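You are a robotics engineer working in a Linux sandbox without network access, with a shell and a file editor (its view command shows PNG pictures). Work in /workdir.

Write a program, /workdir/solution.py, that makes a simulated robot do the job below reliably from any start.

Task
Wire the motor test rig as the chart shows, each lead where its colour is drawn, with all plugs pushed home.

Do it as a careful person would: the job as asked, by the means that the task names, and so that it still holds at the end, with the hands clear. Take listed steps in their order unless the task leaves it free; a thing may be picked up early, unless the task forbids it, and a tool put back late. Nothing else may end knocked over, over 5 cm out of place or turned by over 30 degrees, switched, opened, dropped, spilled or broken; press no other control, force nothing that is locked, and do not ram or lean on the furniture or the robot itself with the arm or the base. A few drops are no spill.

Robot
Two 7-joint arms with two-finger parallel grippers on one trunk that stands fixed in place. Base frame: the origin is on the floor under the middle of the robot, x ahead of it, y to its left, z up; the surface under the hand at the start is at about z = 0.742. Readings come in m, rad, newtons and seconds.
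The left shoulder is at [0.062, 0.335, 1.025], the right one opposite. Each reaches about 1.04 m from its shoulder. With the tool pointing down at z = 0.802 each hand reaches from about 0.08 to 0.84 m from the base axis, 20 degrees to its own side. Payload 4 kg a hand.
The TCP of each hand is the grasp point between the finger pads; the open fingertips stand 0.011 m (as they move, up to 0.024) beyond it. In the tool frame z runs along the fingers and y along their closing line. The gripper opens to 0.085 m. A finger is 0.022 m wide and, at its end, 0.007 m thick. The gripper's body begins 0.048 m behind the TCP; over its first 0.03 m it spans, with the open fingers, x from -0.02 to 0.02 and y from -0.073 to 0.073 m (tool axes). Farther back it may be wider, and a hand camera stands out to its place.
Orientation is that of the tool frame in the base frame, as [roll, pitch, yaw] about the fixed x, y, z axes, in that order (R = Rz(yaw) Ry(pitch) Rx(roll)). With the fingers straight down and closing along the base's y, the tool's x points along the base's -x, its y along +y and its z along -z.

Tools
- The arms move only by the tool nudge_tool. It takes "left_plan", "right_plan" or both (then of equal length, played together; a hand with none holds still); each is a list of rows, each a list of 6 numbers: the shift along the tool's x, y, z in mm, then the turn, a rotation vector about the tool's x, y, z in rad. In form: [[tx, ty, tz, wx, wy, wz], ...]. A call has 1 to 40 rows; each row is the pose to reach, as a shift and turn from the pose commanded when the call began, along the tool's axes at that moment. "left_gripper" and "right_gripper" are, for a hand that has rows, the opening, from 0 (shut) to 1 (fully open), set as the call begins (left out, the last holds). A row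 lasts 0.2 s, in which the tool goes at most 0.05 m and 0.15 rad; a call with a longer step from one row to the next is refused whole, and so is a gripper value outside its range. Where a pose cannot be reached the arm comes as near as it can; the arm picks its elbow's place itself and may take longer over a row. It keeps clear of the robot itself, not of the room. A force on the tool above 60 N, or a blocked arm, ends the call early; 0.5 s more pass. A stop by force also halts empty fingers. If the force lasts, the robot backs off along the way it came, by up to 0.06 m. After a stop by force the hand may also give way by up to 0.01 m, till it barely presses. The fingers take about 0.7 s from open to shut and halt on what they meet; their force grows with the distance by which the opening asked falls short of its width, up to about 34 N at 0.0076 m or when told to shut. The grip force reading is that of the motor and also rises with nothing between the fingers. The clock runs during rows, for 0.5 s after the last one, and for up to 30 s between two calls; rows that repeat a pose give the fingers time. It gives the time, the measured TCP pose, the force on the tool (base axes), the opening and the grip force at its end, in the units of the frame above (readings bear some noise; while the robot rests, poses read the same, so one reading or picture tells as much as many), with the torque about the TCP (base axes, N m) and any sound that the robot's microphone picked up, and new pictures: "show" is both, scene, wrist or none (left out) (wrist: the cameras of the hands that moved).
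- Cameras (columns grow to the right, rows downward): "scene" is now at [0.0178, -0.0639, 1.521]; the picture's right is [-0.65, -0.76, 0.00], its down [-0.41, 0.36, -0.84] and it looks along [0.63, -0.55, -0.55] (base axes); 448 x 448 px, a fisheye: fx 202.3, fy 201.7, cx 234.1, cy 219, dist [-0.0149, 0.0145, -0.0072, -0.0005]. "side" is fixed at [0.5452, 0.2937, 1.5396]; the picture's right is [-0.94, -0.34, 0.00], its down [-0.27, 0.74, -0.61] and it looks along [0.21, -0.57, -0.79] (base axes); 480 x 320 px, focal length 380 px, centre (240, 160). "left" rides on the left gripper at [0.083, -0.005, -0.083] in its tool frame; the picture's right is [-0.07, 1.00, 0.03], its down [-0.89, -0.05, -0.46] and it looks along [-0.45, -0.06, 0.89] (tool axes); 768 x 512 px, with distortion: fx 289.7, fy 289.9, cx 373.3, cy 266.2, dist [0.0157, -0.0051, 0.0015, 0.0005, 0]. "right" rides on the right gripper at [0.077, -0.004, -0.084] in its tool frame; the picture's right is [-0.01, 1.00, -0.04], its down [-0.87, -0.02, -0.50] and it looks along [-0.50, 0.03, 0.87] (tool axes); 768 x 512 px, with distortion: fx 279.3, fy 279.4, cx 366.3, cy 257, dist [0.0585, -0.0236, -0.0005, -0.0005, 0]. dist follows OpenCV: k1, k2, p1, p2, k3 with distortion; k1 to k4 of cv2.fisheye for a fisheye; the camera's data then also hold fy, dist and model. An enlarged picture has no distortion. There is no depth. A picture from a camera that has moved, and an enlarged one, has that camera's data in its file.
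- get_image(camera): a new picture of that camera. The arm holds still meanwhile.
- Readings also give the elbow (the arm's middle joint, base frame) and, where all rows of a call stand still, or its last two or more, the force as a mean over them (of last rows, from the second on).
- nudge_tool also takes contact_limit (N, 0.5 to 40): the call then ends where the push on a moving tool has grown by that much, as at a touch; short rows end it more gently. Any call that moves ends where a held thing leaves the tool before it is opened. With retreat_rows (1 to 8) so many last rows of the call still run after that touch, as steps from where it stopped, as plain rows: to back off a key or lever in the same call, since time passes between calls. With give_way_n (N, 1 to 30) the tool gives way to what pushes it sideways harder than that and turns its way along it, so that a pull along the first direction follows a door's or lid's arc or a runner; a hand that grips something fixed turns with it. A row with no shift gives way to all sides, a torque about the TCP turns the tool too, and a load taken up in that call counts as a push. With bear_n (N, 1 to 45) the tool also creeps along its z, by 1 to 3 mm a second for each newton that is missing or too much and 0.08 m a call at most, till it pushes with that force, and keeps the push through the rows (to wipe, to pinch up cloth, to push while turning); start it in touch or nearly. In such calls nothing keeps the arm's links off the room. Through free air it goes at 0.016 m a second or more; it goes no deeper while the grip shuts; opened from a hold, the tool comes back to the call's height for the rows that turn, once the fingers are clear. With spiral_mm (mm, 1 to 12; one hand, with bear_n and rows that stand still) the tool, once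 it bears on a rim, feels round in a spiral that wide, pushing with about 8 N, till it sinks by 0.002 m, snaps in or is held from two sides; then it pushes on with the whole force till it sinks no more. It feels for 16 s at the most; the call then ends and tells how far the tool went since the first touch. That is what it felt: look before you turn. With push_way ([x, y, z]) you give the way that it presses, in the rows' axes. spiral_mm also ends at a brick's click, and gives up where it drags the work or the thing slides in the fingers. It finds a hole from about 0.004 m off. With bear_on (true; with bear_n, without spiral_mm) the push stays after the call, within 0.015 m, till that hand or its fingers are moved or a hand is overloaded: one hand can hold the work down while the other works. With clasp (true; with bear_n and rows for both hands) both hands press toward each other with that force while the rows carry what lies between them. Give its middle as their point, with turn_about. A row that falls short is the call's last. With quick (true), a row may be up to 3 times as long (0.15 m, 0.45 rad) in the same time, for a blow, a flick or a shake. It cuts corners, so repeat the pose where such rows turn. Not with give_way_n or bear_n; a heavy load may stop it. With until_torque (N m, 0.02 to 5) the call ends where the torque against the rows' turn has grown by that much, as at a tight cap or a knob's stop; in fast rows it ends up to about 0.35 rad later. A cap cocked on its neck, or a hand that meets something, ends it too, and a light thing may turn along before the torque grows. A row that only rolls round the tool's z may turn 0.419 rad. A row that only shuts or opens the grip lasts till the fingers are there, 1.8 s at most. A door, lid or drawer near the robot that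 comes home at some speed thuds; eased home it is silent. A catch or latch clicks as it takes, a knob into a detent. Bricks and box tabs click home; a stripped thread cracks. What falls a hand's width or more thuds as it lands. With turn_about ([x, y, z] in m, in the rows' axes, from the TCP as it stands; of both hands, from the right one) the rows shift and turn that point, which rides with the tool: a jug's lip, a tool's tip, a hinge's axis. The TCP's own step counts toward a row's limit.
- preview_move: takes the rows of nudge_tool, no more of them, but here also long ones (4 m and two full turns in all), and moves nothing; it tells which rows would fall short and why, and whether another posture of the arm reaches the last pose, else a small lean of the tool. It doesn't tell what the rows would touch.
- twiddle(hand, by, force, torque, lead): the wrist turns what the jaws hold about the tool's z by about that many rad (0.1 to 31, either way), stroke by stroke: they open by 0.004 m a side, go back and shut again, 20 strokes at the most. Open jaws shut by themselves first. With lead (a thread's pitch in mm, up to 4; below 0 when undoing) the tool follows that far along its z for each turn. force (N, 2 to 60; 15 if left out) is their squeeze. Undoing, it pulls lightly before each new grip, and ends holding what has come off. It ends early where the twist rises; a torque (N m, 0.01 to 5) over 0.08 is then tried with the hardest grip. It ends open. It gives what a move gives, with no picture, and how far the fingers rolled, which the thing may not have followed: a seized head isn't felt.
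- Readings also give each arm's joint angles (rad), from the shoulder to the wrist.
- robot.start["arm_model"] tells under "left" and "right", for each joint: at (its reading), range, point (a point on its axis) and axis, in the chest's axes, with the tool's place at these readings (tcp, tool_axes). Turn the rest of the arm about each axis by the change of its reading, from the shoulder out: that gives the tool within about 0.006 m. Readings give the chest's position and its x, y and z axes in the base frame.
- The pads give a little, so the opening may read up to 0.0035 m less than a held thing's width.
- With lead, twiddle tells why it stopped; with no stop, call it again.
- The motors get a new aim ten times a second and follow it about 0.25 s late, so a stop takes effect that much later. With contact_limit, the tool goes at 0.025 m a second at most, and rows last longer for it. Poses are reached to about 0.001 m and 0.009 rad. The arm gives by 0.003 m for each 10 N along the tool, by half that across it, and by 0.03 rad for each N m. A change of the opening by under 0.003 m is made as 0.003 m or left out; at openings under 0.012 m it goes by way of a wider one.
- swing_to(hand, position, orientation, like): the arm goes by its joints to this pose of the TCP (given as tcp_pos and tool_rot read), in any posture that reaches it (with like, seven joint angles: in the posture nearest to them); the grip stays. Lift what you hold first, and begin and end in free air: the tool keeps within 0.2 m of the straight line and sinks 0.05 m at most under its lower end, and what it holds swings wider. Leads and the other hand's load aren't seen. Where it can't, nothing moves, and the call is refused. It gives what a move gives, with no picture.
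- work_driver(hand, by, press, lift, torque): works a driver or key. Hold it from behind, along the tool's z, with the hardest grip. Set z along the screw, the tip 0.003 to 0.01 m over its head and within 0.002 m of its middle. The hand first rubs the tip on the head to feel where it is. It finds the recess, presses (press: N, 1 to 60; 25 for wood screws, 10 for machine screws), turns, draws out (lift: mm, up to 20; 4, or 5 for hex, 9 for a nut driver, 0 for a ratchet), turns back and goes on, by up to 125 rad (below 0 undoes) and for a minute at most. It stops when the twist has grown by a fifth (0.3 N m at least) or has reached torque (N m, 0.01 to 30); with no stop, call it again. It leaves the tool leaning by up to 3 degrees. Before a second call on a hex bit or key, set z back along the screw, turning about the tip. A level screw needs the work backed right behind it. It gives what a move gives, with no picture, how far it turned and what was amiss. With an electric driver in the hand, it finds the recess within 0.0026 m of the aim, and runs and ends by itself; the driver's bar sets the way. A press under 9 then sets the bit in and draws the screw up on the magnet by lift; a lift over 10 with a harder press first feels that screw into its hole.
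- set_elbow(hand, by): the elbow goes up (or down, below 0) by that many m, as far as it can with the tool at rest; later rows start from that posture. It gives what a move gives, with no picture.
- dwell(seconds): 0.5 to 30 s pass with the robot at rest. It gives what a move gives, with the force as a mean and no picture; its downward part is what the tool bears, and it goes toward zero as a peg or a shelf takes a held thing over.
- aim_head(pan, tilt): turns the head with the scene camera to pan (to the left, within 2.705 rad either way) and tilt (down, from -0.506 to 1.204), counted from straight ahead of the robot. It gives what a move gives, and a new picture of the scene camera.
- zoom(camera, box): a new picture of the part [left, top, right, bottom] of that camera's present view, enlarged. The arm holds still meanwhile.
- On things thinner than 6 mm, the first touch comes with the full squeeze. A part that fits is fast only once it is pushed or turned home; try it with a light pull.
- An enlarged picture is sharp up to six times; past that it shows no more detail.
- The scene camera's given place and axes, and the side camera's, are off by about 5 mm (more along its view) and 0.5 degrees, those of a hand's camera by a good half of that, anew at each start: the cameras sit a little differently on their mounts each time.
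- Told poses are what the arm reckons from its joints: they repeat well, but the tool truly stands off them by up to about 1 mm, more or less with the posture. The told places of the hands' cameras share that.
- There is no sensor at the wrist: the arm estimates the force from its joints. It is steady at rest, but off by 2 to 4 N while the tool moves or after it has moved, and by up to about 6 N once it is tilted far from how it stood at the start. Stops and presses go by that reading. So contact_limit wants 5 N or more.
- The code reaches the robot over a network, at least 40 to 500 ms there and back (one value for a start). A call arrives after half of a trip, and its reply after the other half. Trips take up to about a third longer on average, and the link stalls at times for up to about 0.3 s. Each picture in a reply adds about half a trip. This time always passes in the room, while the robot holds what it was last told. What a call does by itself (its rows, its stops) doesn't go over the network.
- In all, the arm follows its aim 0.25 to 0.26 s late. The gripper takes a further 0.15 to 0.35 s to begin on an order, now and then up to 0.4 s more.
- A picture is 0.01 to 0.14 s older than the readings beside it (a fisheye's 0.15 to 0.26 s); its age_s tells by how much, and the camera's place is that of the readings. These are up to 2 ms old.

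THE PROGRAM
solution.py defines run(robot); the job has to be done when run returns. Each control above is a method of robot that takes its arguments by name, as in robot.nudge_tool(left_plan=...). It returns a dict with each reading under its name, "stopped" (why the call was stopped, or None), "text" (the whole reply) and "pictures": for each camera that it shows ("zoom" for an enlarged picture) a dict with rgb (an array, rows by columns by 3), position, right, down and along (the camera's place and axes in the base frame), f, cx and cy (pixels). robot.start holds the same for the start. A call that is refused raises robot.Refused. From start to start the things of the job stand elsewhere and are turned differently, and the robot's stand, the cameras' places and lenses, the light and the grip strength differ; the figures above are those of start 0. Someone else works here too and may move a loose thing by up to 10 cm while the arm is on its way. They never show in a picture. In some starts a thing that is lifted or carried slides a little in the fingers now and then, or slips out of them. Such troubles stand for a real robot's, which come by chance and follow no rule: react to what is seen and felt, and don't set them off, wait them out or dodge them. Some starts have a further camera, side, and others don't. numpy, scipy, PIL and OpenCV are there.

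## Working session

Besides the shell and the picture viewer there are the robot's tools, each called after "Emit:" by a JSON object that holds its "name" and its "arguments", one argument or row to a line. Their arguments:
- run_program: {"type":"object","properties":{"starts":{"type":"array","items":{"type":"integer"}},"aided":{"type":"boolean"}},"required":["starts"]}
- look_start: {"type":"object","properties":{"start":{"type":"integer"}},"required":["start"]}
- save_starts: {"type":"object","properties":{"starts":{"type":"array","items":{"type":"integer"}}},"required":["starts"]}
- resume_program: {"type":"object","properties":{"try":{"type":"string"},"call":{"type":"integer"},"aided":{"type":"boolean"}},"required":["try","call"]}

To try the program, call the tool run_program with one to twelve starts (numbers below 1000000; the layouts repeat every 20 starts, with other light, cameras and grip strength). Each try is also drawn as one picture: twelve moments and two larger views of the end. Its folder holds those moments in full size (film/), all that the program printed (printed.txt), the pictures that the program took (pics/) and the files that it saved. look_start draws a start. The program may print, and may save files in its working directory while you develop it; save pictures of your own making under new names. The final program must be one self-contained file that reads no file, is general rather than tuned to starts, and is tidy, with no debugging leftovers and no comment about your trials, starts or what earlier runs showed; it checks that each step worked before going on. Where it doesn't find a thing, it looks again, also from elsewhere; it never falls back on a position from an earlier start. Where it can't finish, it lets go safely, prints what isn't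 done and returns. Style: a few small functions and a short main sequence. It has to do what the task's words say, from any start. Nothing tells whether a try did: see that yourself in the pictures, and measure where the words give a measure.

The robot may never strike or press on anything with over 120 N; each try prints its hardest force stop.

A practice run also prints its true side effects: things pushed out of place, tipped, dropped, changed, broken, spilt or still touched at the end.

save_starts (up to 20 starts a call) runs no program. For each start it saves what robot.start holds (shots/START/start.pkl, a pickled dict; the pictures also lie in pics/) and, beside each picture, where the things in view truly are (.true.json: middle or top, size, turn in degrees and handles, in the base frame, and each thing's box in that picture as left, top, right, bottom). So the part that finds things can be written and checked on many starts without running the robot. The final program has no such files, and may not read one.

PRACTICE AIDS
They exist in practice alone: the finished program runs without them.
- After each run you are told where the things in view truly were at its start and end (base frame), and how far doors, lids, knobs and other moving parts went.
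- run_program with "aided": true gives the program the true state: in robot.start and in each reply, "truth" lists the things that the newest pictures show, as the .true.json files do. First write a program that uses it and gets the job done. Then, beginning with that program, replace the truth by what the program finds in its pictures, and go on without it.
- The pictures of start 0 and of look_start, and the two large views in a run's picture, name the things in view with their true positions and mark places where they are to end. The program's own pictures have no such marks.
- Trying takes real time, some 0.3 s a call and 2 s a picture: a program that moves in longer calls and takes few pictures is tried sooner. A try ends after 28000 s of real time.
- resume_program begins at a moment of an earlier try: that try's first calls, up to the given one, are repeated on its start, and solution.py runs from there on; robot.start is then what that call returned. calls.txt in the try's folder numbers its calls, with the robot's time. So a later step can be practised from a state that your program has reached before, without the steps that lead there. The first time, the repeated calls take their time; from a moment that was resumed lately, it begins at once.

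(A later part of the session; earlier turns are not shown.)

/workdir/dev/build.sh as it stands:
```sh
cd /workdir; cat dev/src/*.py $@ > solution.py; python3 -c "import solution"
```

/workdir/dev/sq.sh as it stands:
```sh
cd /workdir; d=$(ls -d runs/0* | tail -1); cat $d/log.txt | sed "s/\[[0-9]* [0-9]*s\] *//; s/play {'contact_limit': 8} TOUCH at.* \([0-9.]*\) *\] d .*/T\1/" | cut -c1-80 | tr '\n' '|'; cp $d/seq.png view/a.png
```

Emit:
{"name": "run_program", "arguments": {
  "starts": [501,503,504,505,507,509,510,512,513,515,518,519]
}}

```text
start 501: the program ran to its end; ended at 2194 s after 1057 calls; force stops 0; side effects: none; picture: runs/037_start501/film.png
truly, at the start (base frame, m): black lead middle [0.863, 0.035, 0.746]; black plug middle [0.873, 0.116, 0.738], turned 54.0 degrees; black plug middle [0.813, 0.078, 0.738], turned 18.0 degrees; red lead middle [0.786, 0.003, 0.738]; red plug middle [0.712, 0.128, 0.739], turned 71.0 degrees; red plug middle [0.776, -0.118, 0.739], turned -167.0 degrees; orange lead middle [0.708, -0.188, 0.75]; orange plug middle [0.688, -0.276, 0.741], turned -8.0 degrees; orange plug middle [0.681, -0.143, 0.74], turned 25.0 degrees; yellow lead middle [0.718, -0.269, 0.739]; yellow plug middle [0.686, -0.101, 0.738], turned 120.0 degrees; yellow plug middle [0.691, -0.429, 0.741], turned -42.0 degrees; blue lead middle [0.784, -0.299, 0.762]; blue plug middle [0.822, -0.328, 0.739], turned 108.0 degrees; blue plug middle [0.69, -0.234, 0.741], turned 27.0 degrees; knurled nut middle [0.587, 0.188, 0.74], turned -81.0 degrees
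truly, at the end (base frame, m): black lead middle [0.642, -0.055, 0.778]; black plug middle [0.594, 0.027, 0.778], turned -144.0 degrees; black plug middle [0.604, -0.176, 0.778], turned -84.0 degrees; red lead middle [0.662, -0.01, 0.768]; red plug middle [0.598, -0.01, 0.778], turned -89.0 degrees; red plug middle [0.6, -0.075, 0.778], turned -87.0 degrees; orange lead middle [0.638, -0.159, 0.795]; orange plug middle [0.606, -0.216, 0.779], turned -81.0 degrees; orange plug middle [0.601, -0.117, 0.778], turned -127.0 degrees; yellow lead middle [0.637, -0.285, 0.803]; yellow plug middle [0.608, -0.261, 0.778], turned -65.0 degrees; yellow plug middle [0.612, -0.371, 0.778], turned -104.0 degrees; blue lead middle [0.64, -0.344, 0.783]; blue plug middle [0.614, -0.41, 0.778], turned -98.0 degrees; blue plug middle [0.608, -0.305, 0.778], turned -136.0 degrees
All plugs are home.

start 503: the program ran to its end; ended at 2154 s after 1180 calls; force stops 0; side effects: none; picture: runs/037_start503/film.png
truly, at the start (base frame, m): black lead middle [0.673, -0.304, 0.757]; black plug middle [0.688, -0.223, 0.743], turned -68.0 degrees; black plug middle [0.687, -0.349, 0.74], turned 3.0 degrees; red lead middle [0.808, -0.156, 0.746]; red plug middle [0.866, -0.11, 0.741], turned 50.0 degrees; red plug middle [0.854, -0.076, 0.742], turned -163.0 degrees; orange lead middle [0.801, -0.074, 0.738]; orange plug middle [0.75, -0.009, 0.74], turned 129.0 degrees; orange plug middle [0.76, -0.053, 0.741], turned 170.0 degrees; yellow lead middle [0.679, -0.574, 0.741]; yellow plug middle [0.644, -0.648, 0.745], turned -1.0 degrees; yellow plug middle [0.664, -0.577, 0.741], turned 81.0 degrees; blue lead middle [0.691, -0.56, 0.742]; blue plug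 middle [0.752, -0.506, 0.741], turned -80.0 degrees; blue plug middle [0.773, -0.587, 0.741], turned 20.0 degrees; crossbar middle [0.641, 0.346, 0.744], turned -118.0 degrees
truly, at the end (base frame, m): black lead middle [0.636, -0.201, 0.786]; black plug middle [0.598, -0.321, 0.781], turned -20.0 degrees; black plug middle [0.619, -0.123, 0.78], turned -173.0 degrees; red lead middle [0.589, -0.183, 0.783]; red plug middle [0.616, -0.162, 0.78], turned -152.0 degrees; red plug middle [0.61, -0.226, 0.781], turned -148.0 degrees; orange lead middle [0.606, -0.274, 0.794]; orange plug middle [0.607, -0.262, 0.78], turned -86.0 degrees; orange plug middle [0.595, -0.367, 0.78], turned -138.0 degrees; yellow lead middle [0.627, -0.477, 0.777]; yellow plug middle [0.591, -0.412, 0.78], turned -126.0 degrees; yellow plug middle [0.574, -0.519, 0.78], turned 138.0 degrees; blue lead middle [0.594, -0.468, 0.797]; blue plug middle [0.586, -0.452, 0.781], turned -133.0 degrees; blue plug middle [0.575, -0.559, 0.78], turned -128.0 degrees
All plugs are home.

start 504: the program ran to its end; ended at 1693 s after 872 calls; force stops 1, the hardest at 70 N; side effects: none; picture: runs/037_start504/film.png
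truly, at the start (base frame, m): black lead middle [0.629, 0.553, 0.752]; black plug middle [0.611, 0.557, 0.75], turned 153.0 degrees; black plug middle [0.622, 0.468, 0.75], turned -175.0 degrees; red lead middle [0.693, 0.455, 0.752]; red plug middle [0.671, 0.364, 0.75], turned -21.0 degrees; red plug middle [0.749, 0.39, 0.75], turned 130.0 degrees; orange lead middle [0.629, 0.439, 0.754]; orange plug middle [0.703, 0.307, 0.755], turned -7.0 degrees; orange plug middle [0.54, 0.574, 0.75], turned 13.0 degrees; yellow lead middle [0.748, 0.293, 0.756]; yellow plug middle [0.624, 0.328, 0.751], turned -180.0 degrees; yellow plug middle [0.819, 0.208, 0.75], turned -157.0 degrees; blue lead middle [0.871, 0.128, 0.748]; blue plug middle [0.917, 0.077, 0.751], turned -87.0 degrees; blue plug middle [0.837, 0.041, 0.75], turned -160.0 degrees; black detector middle [0.384, 0.555, 0.756], turned -66.0 degrees
truly, at the end (base frame, m): black lead middle [0.552, 0.325, 0.789]; black plug middle [0.455, 0.391, 0.79], turned -54.0 degrees; black plug middle [0.589, 0.23, 0.79], turned -94.0 degrees; red lead middle [0.524, 0.373, 0.795]; red plug middle [0.481, 0.36, 0.79], turned -67.0 degrees; red plug middle [0.523, 0.308, 0.79], turned -102.0 degrees; orange lead middle [0.605, 0.297, 0.787]; orange plug middle [0.614, 0.199, 0.79], turned -98.0 degrees; orange plug middle [0.549, 0.277, 0.79], turned -98.0 degrees; yellow lead middle [0.692, 0.17, 0.798]; yellow plug middle [0.644, 0.163, 0.79], turned -117.0 degrees; yellow plug middle [0.712, 0.081, 0.79], turned -121.0 degrees; blue lead middle [0.783, 0.113, 0.788]; blue plug middle [0.739, 0.053, 0.79], turned -71.0 degrees; blue plug middle [0.67, 0.133, 0.79], turned -109.0 degrees; square pillar middle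 [0.475, 0.657, 0.811], turned -87.0 degrees
All plugs are home.

start 505: the program ran to its end; ended at 2326 s after 1047 calls; force stops 0; side effects: none; picture: runs/037_start505/film.png
truly, at the start (base frame, m): black lead middle [0.726, -0.104, 0.751]; black plug middle [0.678, -0.169, 0.748], turned 178.0 degrees; black plug middle [0.68, -0.095, 0.744], turned -17.0 degrees; red lead middle [0.775, -0.139, 0.753]; red plug middle [0.753, -0.201, 0.744], turned -166.0 degrees; red plug middle [0.814, -0.189, 0.744], turned -162.0 degrees; orange lead middle [0.753, -0.136, 0.75]; orange plug middle [0.767, 0.014, 0.744], turned 2.0 degrees; orange plug middle [0.697, -0.237, 0.746], turned -24.0 degrees; yellow lead middle [0.767, -0.299, 0.75]; yellow plug middle [0.711, -0.34, 0.744], turned 19.0 degrees; yellow plug middle [0.728, -0.252, 0.746], turned -180.0 degrees; blue lead middle [0.805, -0.505, 0.745]; blue plug middle [0.789, -0.542, 0.748], turned 84.0 degrees; blue plug middle [0.796, -0.408, 0.745], turned -16.0 degrees; knurled nut middle [0.584, 0.133, 0.745], turned -54.0 degrees
truly, at the end (base frame, m): black lead middle [0.641, -0.18, 0.792]; black plug middle [0.609, -0.247, 0.784], turned -128.0 degrees; black plug middle [0.597, -0.041, 0.784], turned -131.0 degrees; red lead middle [0.605, -0.099, 0.783]; red plug middle [0.602, -0.14, 0.784], turned -31.0 degrees; red plug middle [0.597, -0.082, 0.784], turned -166.0 degrees; orange lead middle [0.564, -0.247, 0.769]; orange plug middle [0.598, -0.183, 0.784], turned 83.0 degrees; orange plug middle [0.611, -0.287, 0.784], turned -130.0 degrees; yellow lead middle [0.62, -0.349, 0.789]; yellow plug middle [0.617, -0.441, 0.784], turned 177.0 degrees;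 yellow plug middle [0.614, -0.332, 0.784], turned -110.0 degrees; blue lead middle [0.684, -0.413, 0.78]; blue plug middle [0.616, -0.373, 0.784], turned -130.0 degrees; blue plug middle [0.623, -0.479, 0.784], turned -113.0 degrees; crossbar middle [0.533, 0.385, 0.748], turned -73.0 degrees
All plugs are home.

start 507: the program ran to its end; ended at 3784 s after 1895 calls; force stops 0; side effects: none; picture: runs/037_start507/film.png
truly, at the start (base frame, m): black lead middle [0.69, -0.101, 0.745]; black plug middle [0.623, 0.018, 0.738], turned 172.0 degrees; black plug middle [0.687, -0.208, 0.741], turned -109.0 degrees; red lead middle [0.724, -0.035, 0.738]; red plug middle [0.702, 0.039, 0.738], turned 137.0 degrees; red plug middle [0.761, -0.152, 0.738], turned -148.0 degrees; orange lead middle [0.695, -0.432, 0.741]; orange plug middle [0.682, -0.533, 0.739], turned 175.0 degrees; orange plug middle [0.641, -0.443, 0.738], turned 117.0 degrees; yellow lead middle [0.7, -0.483, 0.741]; yellow plug middle [0.647, -0.513, 0.738], turned -71.0 degrees; yellow plug middle [0.669, -0.585, 0.738], turned -110.0 degrees; blue lead middle [0.714, -0.469, 0.745]; blue plug middle [0.743, -0.423, 0.738], turned 122.0 degrees; blue plug middle [0.652, -0.548, 0.738], turned 154.0 degrees; knurled nut middle [0.554, 0.181, 0.74], turned -44.0 degrees
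truly, at the end (base frame, m): black lead middle [0.604, -0.146, 0.776]; black plug middle [0.589, -0.039, 0.778], turned -134.0 degrees; black plug middle [0.567, -0.246, 0.778], turned 169.0 degrees; red lead middle [0.626, -0.149, 0.794]; red plug middle [0.579, -0.144, 0.778], turned -149.0 degrees; red plug middle [0.586, -0.075, 0.778], turned -74.0 degrees; orange lead middle [0.616, -0.305, 0.782]; orange plug middle [0.567, -0.285, 0.778], turned -138.0 degrees; orange plug middle [0.574, -0.185, 0.779], turned -176.0 degrees; yellow lead middle [0.616, -0.379, 0.774]; yellow plug middle [0.555, -0.436, 0.778], turned -104.0 degrees; yellow plug middle [0.564, -0.33, 0.778], turned -121.0 degrees; blue lead middle [0.613, -0.419, 0.786]; blue plug middle [0.56, -0.365, 0.778], turned -43.0 degrees; blue plug middle [0.552, -0.475, 0.778], turned -96.0 degrees
All plugs are home.

start 509: the program ran to its end; ended at 1892 s after 972 calls; force stops 0; side effects: none; picture: runs/037_start509/film.png
truly, at the start (base frame, m): black lead middle [0.791, -0.158, 0.742]; black plug middle [0.802, -0.238, 0.745], turned -103.0 degrees; black plug middle [0.672, -0.159, 0.747], turned -88.0 degrees; red lead middle [0.828, -0.202, 0.742]; red plug middle [0.791, -0.154, 0.745], turned 142.0 degrees; red plug middle [0.779, -0.202, 0.744], turned 52.0 degrees; orange lead middle [0.732, -0.165, 0.743]; orange plug middle [0.777, -0.035, 0.744], turned 39.0 degrees; orange plug middle [0.724, -0.248, 0.744], turned -5.0 degrees; yellow lead middle [0.684, -0.507, 0.753]; yellow plug middle [0.604, -0.559, 0.744], turned -103.0 degrees; yellow plug middle [0.666, -0.586, 0.744], turned -131.0 degrees; blue lead middle [0.716, -0.405, 0.749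]; blue plug middle [0.662, -0.312, 0.744], turned -72.0 degrees; blue plug middle [0.75, -0.335, 0.744], turned 166.0 degrees; knurled nut middle [0.536, 0.152, 0.745], turned -127.0 degrees
truly, at the end (base frame, m): black lead middle [0.651, -0.173, 0.772]; black plug middle [0.58, -0.262, 0.784], turned -94.0 degrees; black plug middle [0.598, -0.057, 0.784], turned -109.0 degrees; red lead middle [0.614, -0.122, 0.794]; red plug middle [0.593, -0.099, 0.784], turned -143.0 degrees; red plug middle [0.582, -0.158, 0.784], turned 57.0 degrees; orange lead middle [0.629, -0.251, 0.78]; orange plug middle [0.575, -0.305, 0.784], turned -145.0 degrees; orange plug middle [0.584, -0.203, 0.784], turned -134.0 degrees; yellow lead middle [0.606, -0.412, 0.785]; yellow plug middle [0.567, -0.35, 0.784], turned 138.0 degrees; yellow plug middle [0.564, -0.455, 0.784], turned -102.0 degrees; blue lead middle [0.621, -0.432, 0.792]; blue plug middle [0.568, -0.385, 0.784], turned -52.0 degrees; blue plug middle [0.56, -0.496, 0.784], turned -115.0 degrees
All plugs are home.

start 510: the program ran to its end; ended at 2797 s after 1391 calls; force stops 0; side effects: none; picture: runs/037_start510/film.png
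truly, at the start (base frame, m): black lead middle [0.776, -0.178, 0.764]; black plug middle [0.793, -0.135, 0.755], turned 129.0 degrees; black plug middle [0.664, -0.176, 0.757], turned -11.0 degrees; red lead middle [0.714, -0.265, 0.752]; red plug middle [0.765, -0.118, 0.755], turned 40.0 degrees; red plug middle [0.617, -0.398, 0.759], turned 56.0 degrees; orange lead middle [0.652, -0.326, 0.785]; orange plug middle [0.647, -0.212, 0.758], turned 165.0 degrees; orange plug middle [0.63, -0.356, 0.755], turned -178.0 degrees; yellow lead middle [0.728, -0.471, 0.756]; yellow plug middle [0.649, -0.418, 0.758], turned 169.0 degrees; yellow plug middle [0.643, -0.499, 0.777], turned -101.0 degrees; blue lead middle [0.763, -0.483, 0.755]; blue plug middle [0.769, -0.343, 0.755], turned -12.0 degrees; blue plug middle [0.685, -0.636, 0.755], turned 55.0 degrees; crossbar middle [0.631, 0.265, 0.759], turned -93.0 degrees
truly, at the end (base frame, m): black lead middle [0.572, -0.259, 0.794]; black plug middle [0.586, -0.136, 0.795], turned -74.0 degrees; black plug middle [0.543, -0.345, 0.795], turned 163.0 degrees; red lead middle [0.595, -0.287, 0.799]; red plug middle [0.564, -0.244, 0.795], turned -158.0 degrees; red plug middle [0.576, -0.181, 0.795], turned -172.0 degrees; orange lead middle [0.566, -0.334, 0.801]; orange plug middle [0.553, -0.283, 0.795], turned 147.0 degrees; orange plug middle [0.541, -0.38, 0.795], turned -92.0 degrees; yellow lead middle [0.571, -0.526, 0.788]; yellow plug middle [0.512, -0.533, 0.795], turned -122.0 degrees; yellow plug middle [0.53, -0.429, 0.795], turned -151.0 degrees; blue lead middle [0.578, -0.533, 0.793]; blue plug middle [0.505, -0.572, 0.795], turned -121.0 degrees; blue plug middle [0.524, -0.467, 0.795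], turned -124.0 degrees
All plugs are home.

start 512: the program ran to its end; ended at 2619 s after 1144 calls; force stops 0; side effects: none; picture: runs/037_start512/film.png
truly, at the start (base frame, m): black lead middle [0.843, -0.056, 0.745]; black plug middle [0.784, -0.003, 0.743], turned 102.0 degrees; black plug middle [0.775, -0.165, 0.743], turned -89.0 degrees; red lead middle [0.715, -0.189, 0.746]; red plug middle [0.697, -0.329, 0.743], turned -35.0 degrees; red plug middle [0.725, -0.146, 0.765], turned -91.0 degrees; orange lead middle [0.725, -0.14, 0.752]; orange plug middle [0.76, -0.274, 0.744], turned -149.0 degrees; orange plug middle [0.688, -0.029, 0.745], turned -1.0 degrees; yellow lead middle [0.782, -0.509, 0.746]; yellow plug middle [0.701, -0.496, 0.744], turned 180.0 degrees; yellow plug middle [0.706, -0.543, 0.744], turned 113.0 degrees; blue lead middle [0.678, -0.411, 0.745]; blue plug middle [0.64, -0.5, 0.744], turned 122.0 degrees; blue plug middle [0.693, -0.291, 0.743], turned 159.0 degrees; knurled nut middle [0.557, 0.159, 0.745], turned -92.0 degrees
truly, at the end (base frame, m): black lead middle [0.629, -0.137, 0.793]; black plug middle [0.602, -0.208, 0.783], turned -97.0 degrees; black plug middle [0.604, -0.004, 0.783], turned -141.0 degrees; red lead middle [0.612, -0.163, 0.793]; red plug middle [0.602, -0.044, 0.784], turned -169.0 degrees; red plug middle [0.603, -0.107, 0.784], turned -118.0 degrees; orange lead middle [0.615, -0.221, 0.795]; orange plug middle [0.603, -0.147, 0.784], turned -119.0 degrees; orange plug middle [0.594, -0.246, 0.784], turned 70.0 degrees; yellow lead middle [0.646, -0.336, 0.781]; yellow plug middle [0.6, -0.296, 0.783], turned -139.0 degrees; yellow plug middle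 [0.598, -0.404, 0.783], turned -146.0 degrees; blue lead middle [0.613, -0.319, 0.788]; blue plug middle [0.599, -0.331, 0.784], turned -42.0 degrees; blue plug middle [0.599, -0.44, 0.784], turned -82.0 degrees
All plugs are home.

start 513: the program ran to its end; ended at 1462 s after 768 calls; force stops 0; side effects: none; picture: runs/037_start513/film.png
truly, at the start (base frame, m): black lead middle [0.726, -0.196, 0.748]; black plug middle [0.693, -0.09, 0.746], turned -150.0 degrees; black plug middle [0.785, -0.151, 0.746], turned 119.0 degrees; red lead middle [0.697, 0.03, 0.759]; red plug middle [0.689, 0.03, 0.747], turned 74.0 degrees; red plug middle [0.689, 0.074, 0.749], turned -144.0 degrees; orange lead middle [0.765, -0.041, 0.752]; orange plug middle [0.75, 0.06, 0.746], turned 56.0 degrees; orange plug middle [0.688, -0.181, 0.75], turned -172.0 degrees; yellow lead middle [0.719, -0.419, 0.753]; yellow plug middle [0.676, -0.47, 0.746], turned 173.0 degrees; yellow plug middle [0.766, -0.498, 0.746], turned -71.0 degrees; blue lead middle [0.784, -0.408, 0.747]; blue plug middle [0.819, -0.453, 0.746], turned -173.0 degrees; blue plug middle [0.724, -0.361, 0.749], turned -180.0 degrees; crossbar middle [0.59, 0.483, 0.75], turned -96.0 degrees
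truly, at the end (base frame, m): black lead middle [0.611, -0.128, 0.793]; black plug middle [0.606, 0.014, 0.786], turned -130.0 degrees; black plug middle [0.607, -0.195, 0.786], turned -159.0 degrees; red lead middle [0.652, -0.101, 0.792]; red plug middle [0.608, -0.09, 0.786], turned -105.0 degrees; red plug middle [0.607, -0.026, 0.787], turned -120.0 degrees; orange lead middle [0.661, -0.171, 0.787]; orange plug middle [0.609, -0.13, 0.786], turned -108.0 degrees; orange plug middle [0.61, -0.23, 0.786], turned -84.0 degrees; yellow lead middle [0.645, -0.336, 0.798]; yellow plug middle [0.61, -0.28, 0.786], turned -135.0 degrees; yellow plug middle [0.612, -0.384, 0.786], turned -90.0 degrees; blue lead middle [0.663, -0.368, 0.794]; blue plug middle [0.613, -0.425, 0.786], turned -107.0 degrees; blue plug middle [0.612, -0.317, 0.786], turned -99.0 degrees; crossbar middle [0.59, 0.483, 0.75], turned -96.0 degrees
All plugs are home.

start 515: the program ran to its end; ended at 2156 s after 1093 calls; force stops 1, the hardest at 60 N; side effects: none; picture: runs/037_start515/film.png
truly, at the start (base frame, m): black lead middle [0.761, -0.213, 0.745]; black plug middle [0.75, -0.121, 0.742], turned 71.0 degrees; black plug middle [0.652, -0.227, 0.743], turned 52.0 degrees; red lead middle [0.673, -0.316, 0.749]; red plug middle [0.628, -0.375, 0.744], turned 39.0 degrees; red plug middle [0.755, -0.342, 0.741], turned 170.0 degrees; orange lead middle [0.681, -0.467, 0.741]; orange plug middle [0.74, -0.426, 0.741], turned -23.0 degrees; orange plug middle [0.667, -0.627, 0.741], turned -99.0 degrees; yellow lead middle [0.646, -0.535, 0.742]; yellow plug middle [0.619, -0.418, 0.743], turned -13.0 degrees; yellow plug middle [0.581, -0.646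, 0.742], turned 171.0 degrees; blue lead middle [0.639, -0.435, 0.747]; blue plug middle [0.577, -0.566, 0.744], turned -12.0 degrees; blue plug middle [0.634, -0.283, 0.744], turned -12.0 degrees; knurled nut middle [0.577, 0.093, 0.743], turned -124.0 degrees
truly, at the end (base frame, m): black lead middle [0.598, -0.26, 0.778]; black plug middle [0.541, -0.334, 0.781], turned 147.0 degrees; black plug middle [0.59, -0.13, 0.781], turned -118.0 degrees; red lead middle [0.603, -0.246, 0.778]; red plug middle [0.568, -0.228, 0.781], turned -53.0 degrees; red plug middle [0.582, -0.169, 0.781], turned -118.0 degrees; orange lead middle [0.56, -0.388, 0.784]; orange plug middle [0.56, -0.271, 0.781], turned -101.0 degrees; orange plug middle [0.539, -0.371, 0.781], turned -114.0 degrees; yellow lead middle [0.582, -0.49, 0.779]; yellow plug middle [0.528, -0.418, 0.781], turned -153.0 degrees; yellow plug middle [0.506, -0.523, 0.781], turned -143.0 degrees; blue lead middle [0.564, -0.524, 0.772]; blue plug middle [0.499, -0.561, 0.781], turned -122.0 degrees; blue plug middle [0.519, -0.457, 0.781], turned -152.0 degrees
All plugs are home.

start 518: the program ran to its end; ended at 2040 s after 914 calls; force stops 0; side effects: none; picture: runs/037_start518/film.png
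truly, at the start (base frame, m): black lead middle [0.848, -0.07, 0.744]; black plug middle [0.77, -0.035, 0.748], turned 76.0 degrees; black plug middle [0.809, -0.034, 0.747], turned 155.0 degrees; red lead middle [0.661, -0.218, 0.773]; red plug middle [0.671, -0.104, 0.747], turned -135.0 degrees; red plug middle [0.669, -0.188, 0.747], turned 34.0 degrees; orange lead middle [0.764, -0.078, 0.745]; orange plug middle [0.715, 0.068, 0.747], turned 140.0 degrees; orange plug middle [0.758, -0.098, 0.747], turned -163.0 degrees; yellow lead middle [0.678, -0.384, 0.75]; yellow plug middle [0.661, -0.485, 0.75], turned 138.0 degrees; yellow plug middle [0.688, -0.242, 0.748], turned 180.0 degrees; blue lead middle [0.741, -0.442, 0.745]; blue plug middle [0.678, -0.341, 0.748], turned -14.0 degrees; blue plug middle [0.768, -0.548, 0.748], turned 156.0 degrees; crossbar middle [0.57, 0.38, 0.751], turned -109.0 degrees
truly, at the end (base frame, m): black lead middle [0.649, -0.114, 0.793]; black plug middle [0.589, -0.021, 0.787], turned -68.0 degrees; black plug middle [0.587, -0.23, 0.787], turned -101.0 degrees; red lead middle [0.572, -0.114, 0.788]; red plug middle [0.589, -0.063, 0.787], turned -96.0 degrees; red plug middle [0.587, -0.125, 0.787], turned -43.0 degrees; orange lead middle [0.612, -0.228, 0.795]; orange plug middle [0.584, -0.164, 0.787], turned -4.0 degrees; orange plug middle [0.587, -0.27, 0.787], turned -95.0 degrees; yellow lead middle [0.662, -0.362, 0.786]; yellow plug middle [0.585, -0.423, 0.787], turned -94.0 degrees; yellow plug middle [0.586, -0.316, 0.787], turned -91.0 degrees; blue lead middle [0.662, -0.402, 0.784]; blue plug middle [0.586, -0.357, 0.787], turned -114.0 degrees; blue plug middle [0.585, -0.464, 0.787], turned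 -120.0 degrees
All plugs are home.

start 519: the program ran to its end; ended at 1775 s after 960 calls; force stops 0; side effects: none; picture: runs/037_start519/film.png
truly, at the start (base frame, m): black lead middle [0.776, -0.103, 0.763]; black plug middle [0.697, -0.056, 0.75], turned 82.0 degrees; black plug middle [0.686, -0.126, 0.751], turned 156.0 degrees; red lead middle [0.866, -0.201, 0.754]; red plug middle [0.918, -0.161, 0.747], turned 22.0 degrees; red plug middle [0.82, -0.188, 0.748], turned 161.0 degrees; orange lead middle [0.666, -0.441, 0.753]; orange plug middle [0.648, -0.451, 0.749], turned 32.0 degrees; orange plug middle [0.654, -0.543, 0.748], turned -165.0 degrees; yellow lead middle [0.737, -0.435, 0.748]; yellow plug middle [0.676, -0.504, 0.75], turned 172.0 degrees; yellow plug middle [0.765, -0.368, 0.748], turned -20.0 degrees; blue lead middle [0.68, -0.504, 0.756]; blue plug middle [0.7, -0.611, 0.747], turned -142.0 degrees; blue plug middle [0.639, -0.417, 0.768], turned 6.0 degrees; knurled nut middle [0.628, 0.124, 0.749], turned -65.0 degrees
truly, at the end (base frame, m): black lead middle [0.664, -0.182, 0.785]; black plug middle [0.592, -0.275, 0.787], turned -102.0 degrees; black plug middle [0.621, -0.069, 0.787], turned -97.0 degrees; red lead middle [0.636, -0.155, 0.789]; red plug middle [0.603, -0.177, 0.788], turned -174.0 degrees; red plug middle [0.611, -0.112, 0.787], turned 166.0 degrees; orange lead middle [0.645, -0.238, 0.801]; orange plug middle [0.601, -0.213, 0.788], turned -101.0 degrees; orange plug middle [0.586, -0.314, 0.787], turned -99.0 degrees; yellow lead middle [0.57, -0.417, 0.793]; yellow plug middle [0.564, -0.467, 0.787], turned -119.0 degrees; yellow plug middle [0.579, -0.361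, 0.788], turned -125.0 degrees; blue lead middle [0.576, -0.443, 0.799]; blue plug middle [0.559, -0.507, 0.787], turned -123.0 degrees; blue plug middle [0.573, -0.401, 0.787], turned -132.0 degrees
All plugs are home.
```

View /workdir/runs/037_start507/film.png

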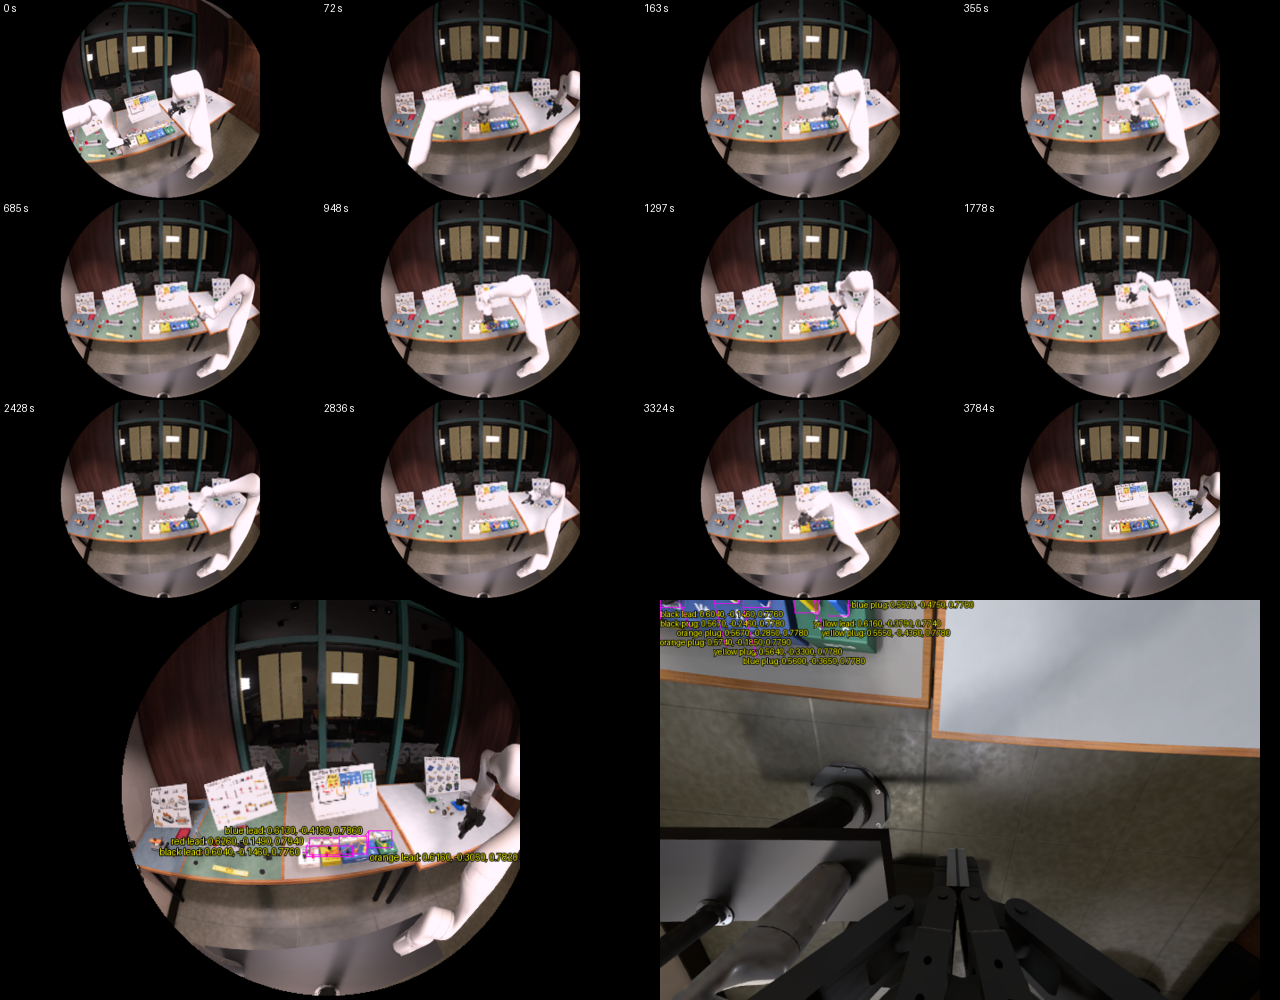

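```bash
cd /workdir; ls runs/037_start504 runs/037_start504/film; head -5 runs/037_start504/calls.txt | cut -c1-300; for d in runs/037_*; do echo $d thud $(grep -c -i thud $d/calls.txt) left $(grep -c "left the tool" $d/calls.txt) lim $(grep -c "passed its limit" $d/calls.txt); done; grep -n -B6 -A3 "passed its limit" runs/037_start504/calls.txt runs/037_start515/calls.txt | cut -c1-330
```

```text
runs/037_start504:
calls.txt
film
film.png
pics
printed.txt
solution.py

runs/037_start504/film:
00_0s.png
01_42s.png
02_93s.png
03_134s.png
04_240s.png
05_383s.png
06_595s.png
07_778s.png
08_958s.png
09_1120s.png
10_1387s.png
11_1693s.png
1 2.4 s nudge_tool
2 4.8 s nudge_tool
3 7.2 s nudge_tool
4 9.6 s nudge_tool
5 12.2 s nudge_tool
runs/037_start501 thud 0 left 0 lim 0
runs/037_start503 thud 0 left 0 lim 0
runs/037_start504 thud 0 left 0 lim 0
runs/037_start505 thud 0 left 0 lim 0
runs/037_start507 thud 0 left 0 lim 0
runs/037_start509 thud 0 left 0 lim 0
runs/037_start510 thud 0 left 0 lim 0
runs/037_start512 thud 0 left 0 lim 0
runs/037_start513 thud 0 left 0 lim 0
runs/037_start515 thud 0 left 0 lim 0
runs/037_start518 thud 0 left 0 lim 0
runs/037_start519 thud 0 left 0 lim 0
```

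```bash
cd /workdir; cut -d' ' -f4- runs/037_*/calls.txt | sort | uniq -c | sort -rn | head -20; ls runs/037_start504/pics | head -12; ls runs/037_start504/pics | wc -l; grep -n "aim_head" runs/037_start504/calls.txt
```

```text
  10747 nudge_tool
   2056 zoom
    347 swing_to
     31 twiddle
     24 dwell
     24 aim_head
000_left.json
000_left.png
000_right.json
000_right.png
000_scene.json
000_scene.png
000_side.json
000_side.png
009_scene.json
009_scene.png
011_zoom.json
011_zoom.png
272
7:7 15.7 s aim_head
10:10 19.3 s aim_head
```

```bash
cd /workdir; python3 - <<'EOF'
import glob,cv2,numpy as np,re
ims=[]
for d in sorted(glob.glob('runs/037_*')):
    calls=[l.split() for l in open(d+'/calls.txt')]
    n=[int(c[0]) for c in calls if c[3]=='aim_head'][-1]
    zs=sorted(glob.glob(d+'/pics/*_zoom.png'),key=lambda p:int(re.search(r'/(\d+)_zoom',p)[1]))
    im=cv2.imread(zs[1]); h,w=im.shape[:2]
    im=cv2.resize(im,(400,400),interpolation=cv2.INTER_AREA)
    cv2.putText(im,d[-3:],(5,25),0,0.8,(0,255,0),2); ims.append(im)
cv2.imwrite('view/a.png',np.vstack([np.hstack(ims[i:i+4]) for i in (0,4,8)]))
EOF
```

```text
(no output)
```

View /workdir/view/a.png

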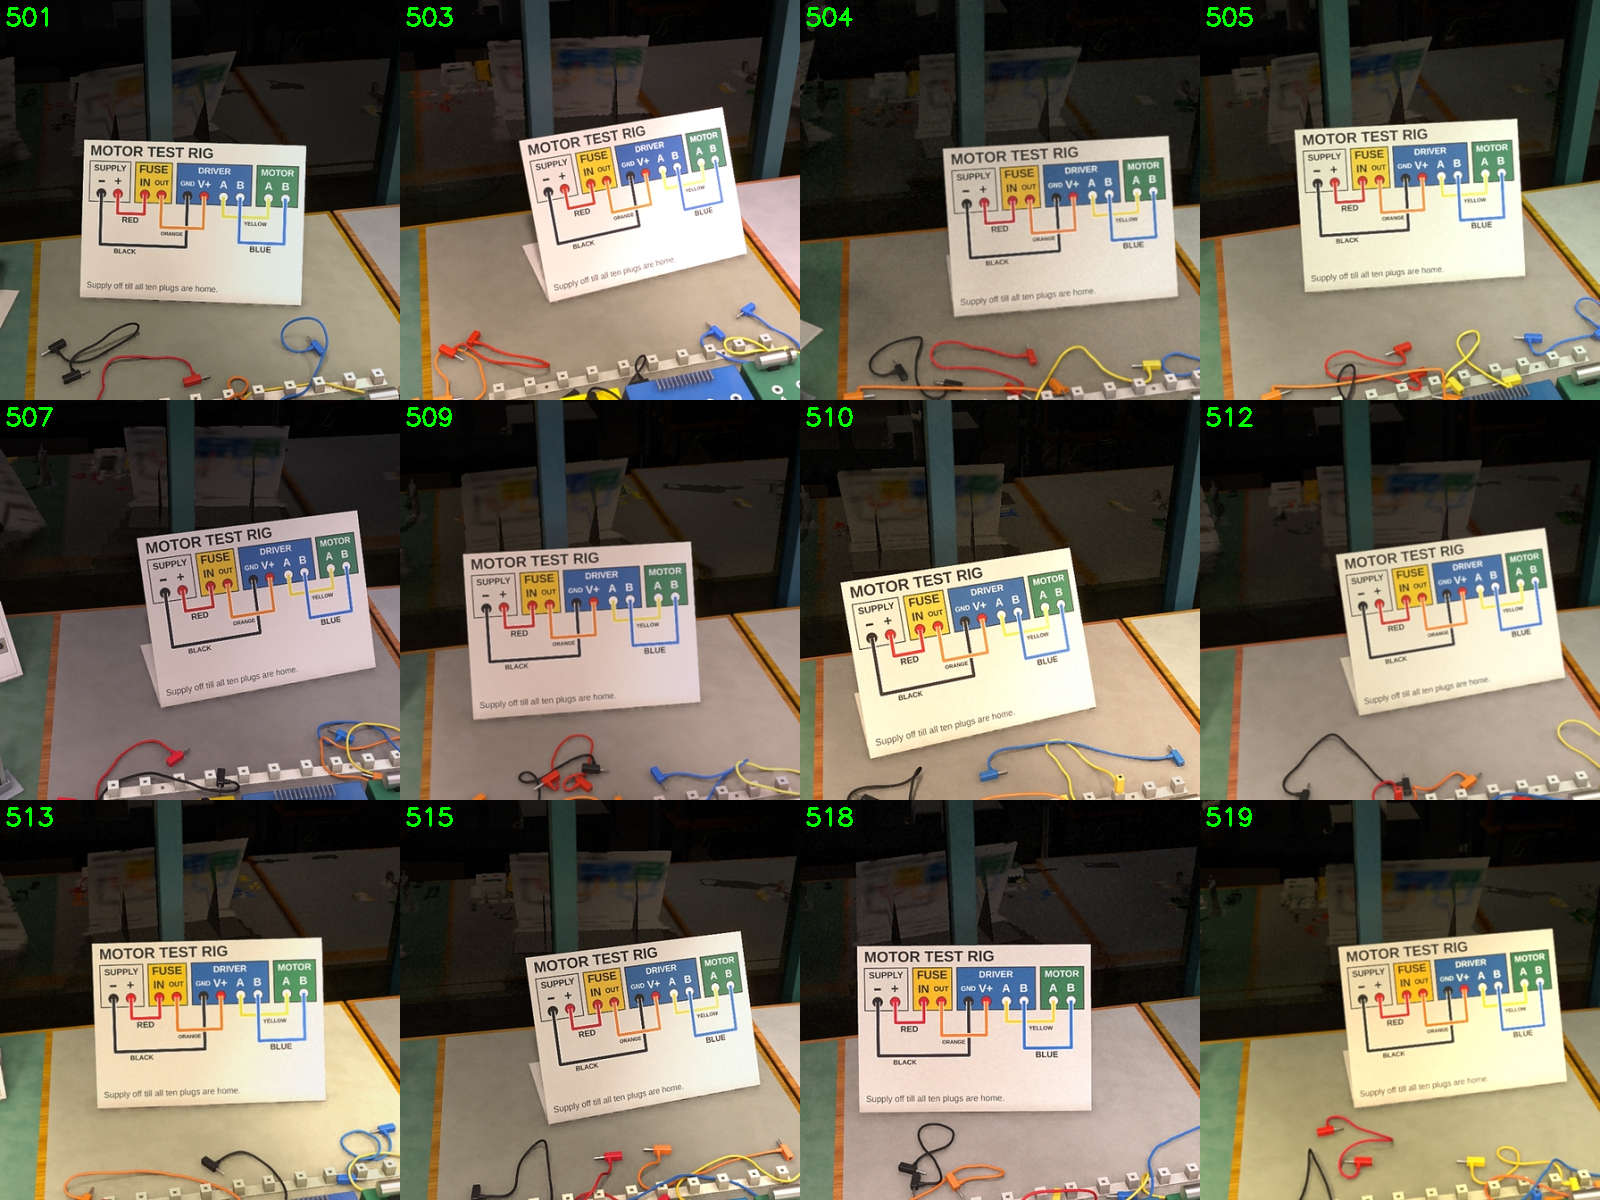

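```bash
cd /workdir; cp solution.py dev/old/solution037.py; sh dev/build.sh dev/dbg.py; md5sum dev/old/solution037.py runs/037_start504/solution.py
```

```text
af3b1272c268dc89d85167d1f88b61e8  dev/old/solution037.py
af3b1272c268dc89d85167d1f88b61e8  runs/037_start504/solution.py
```

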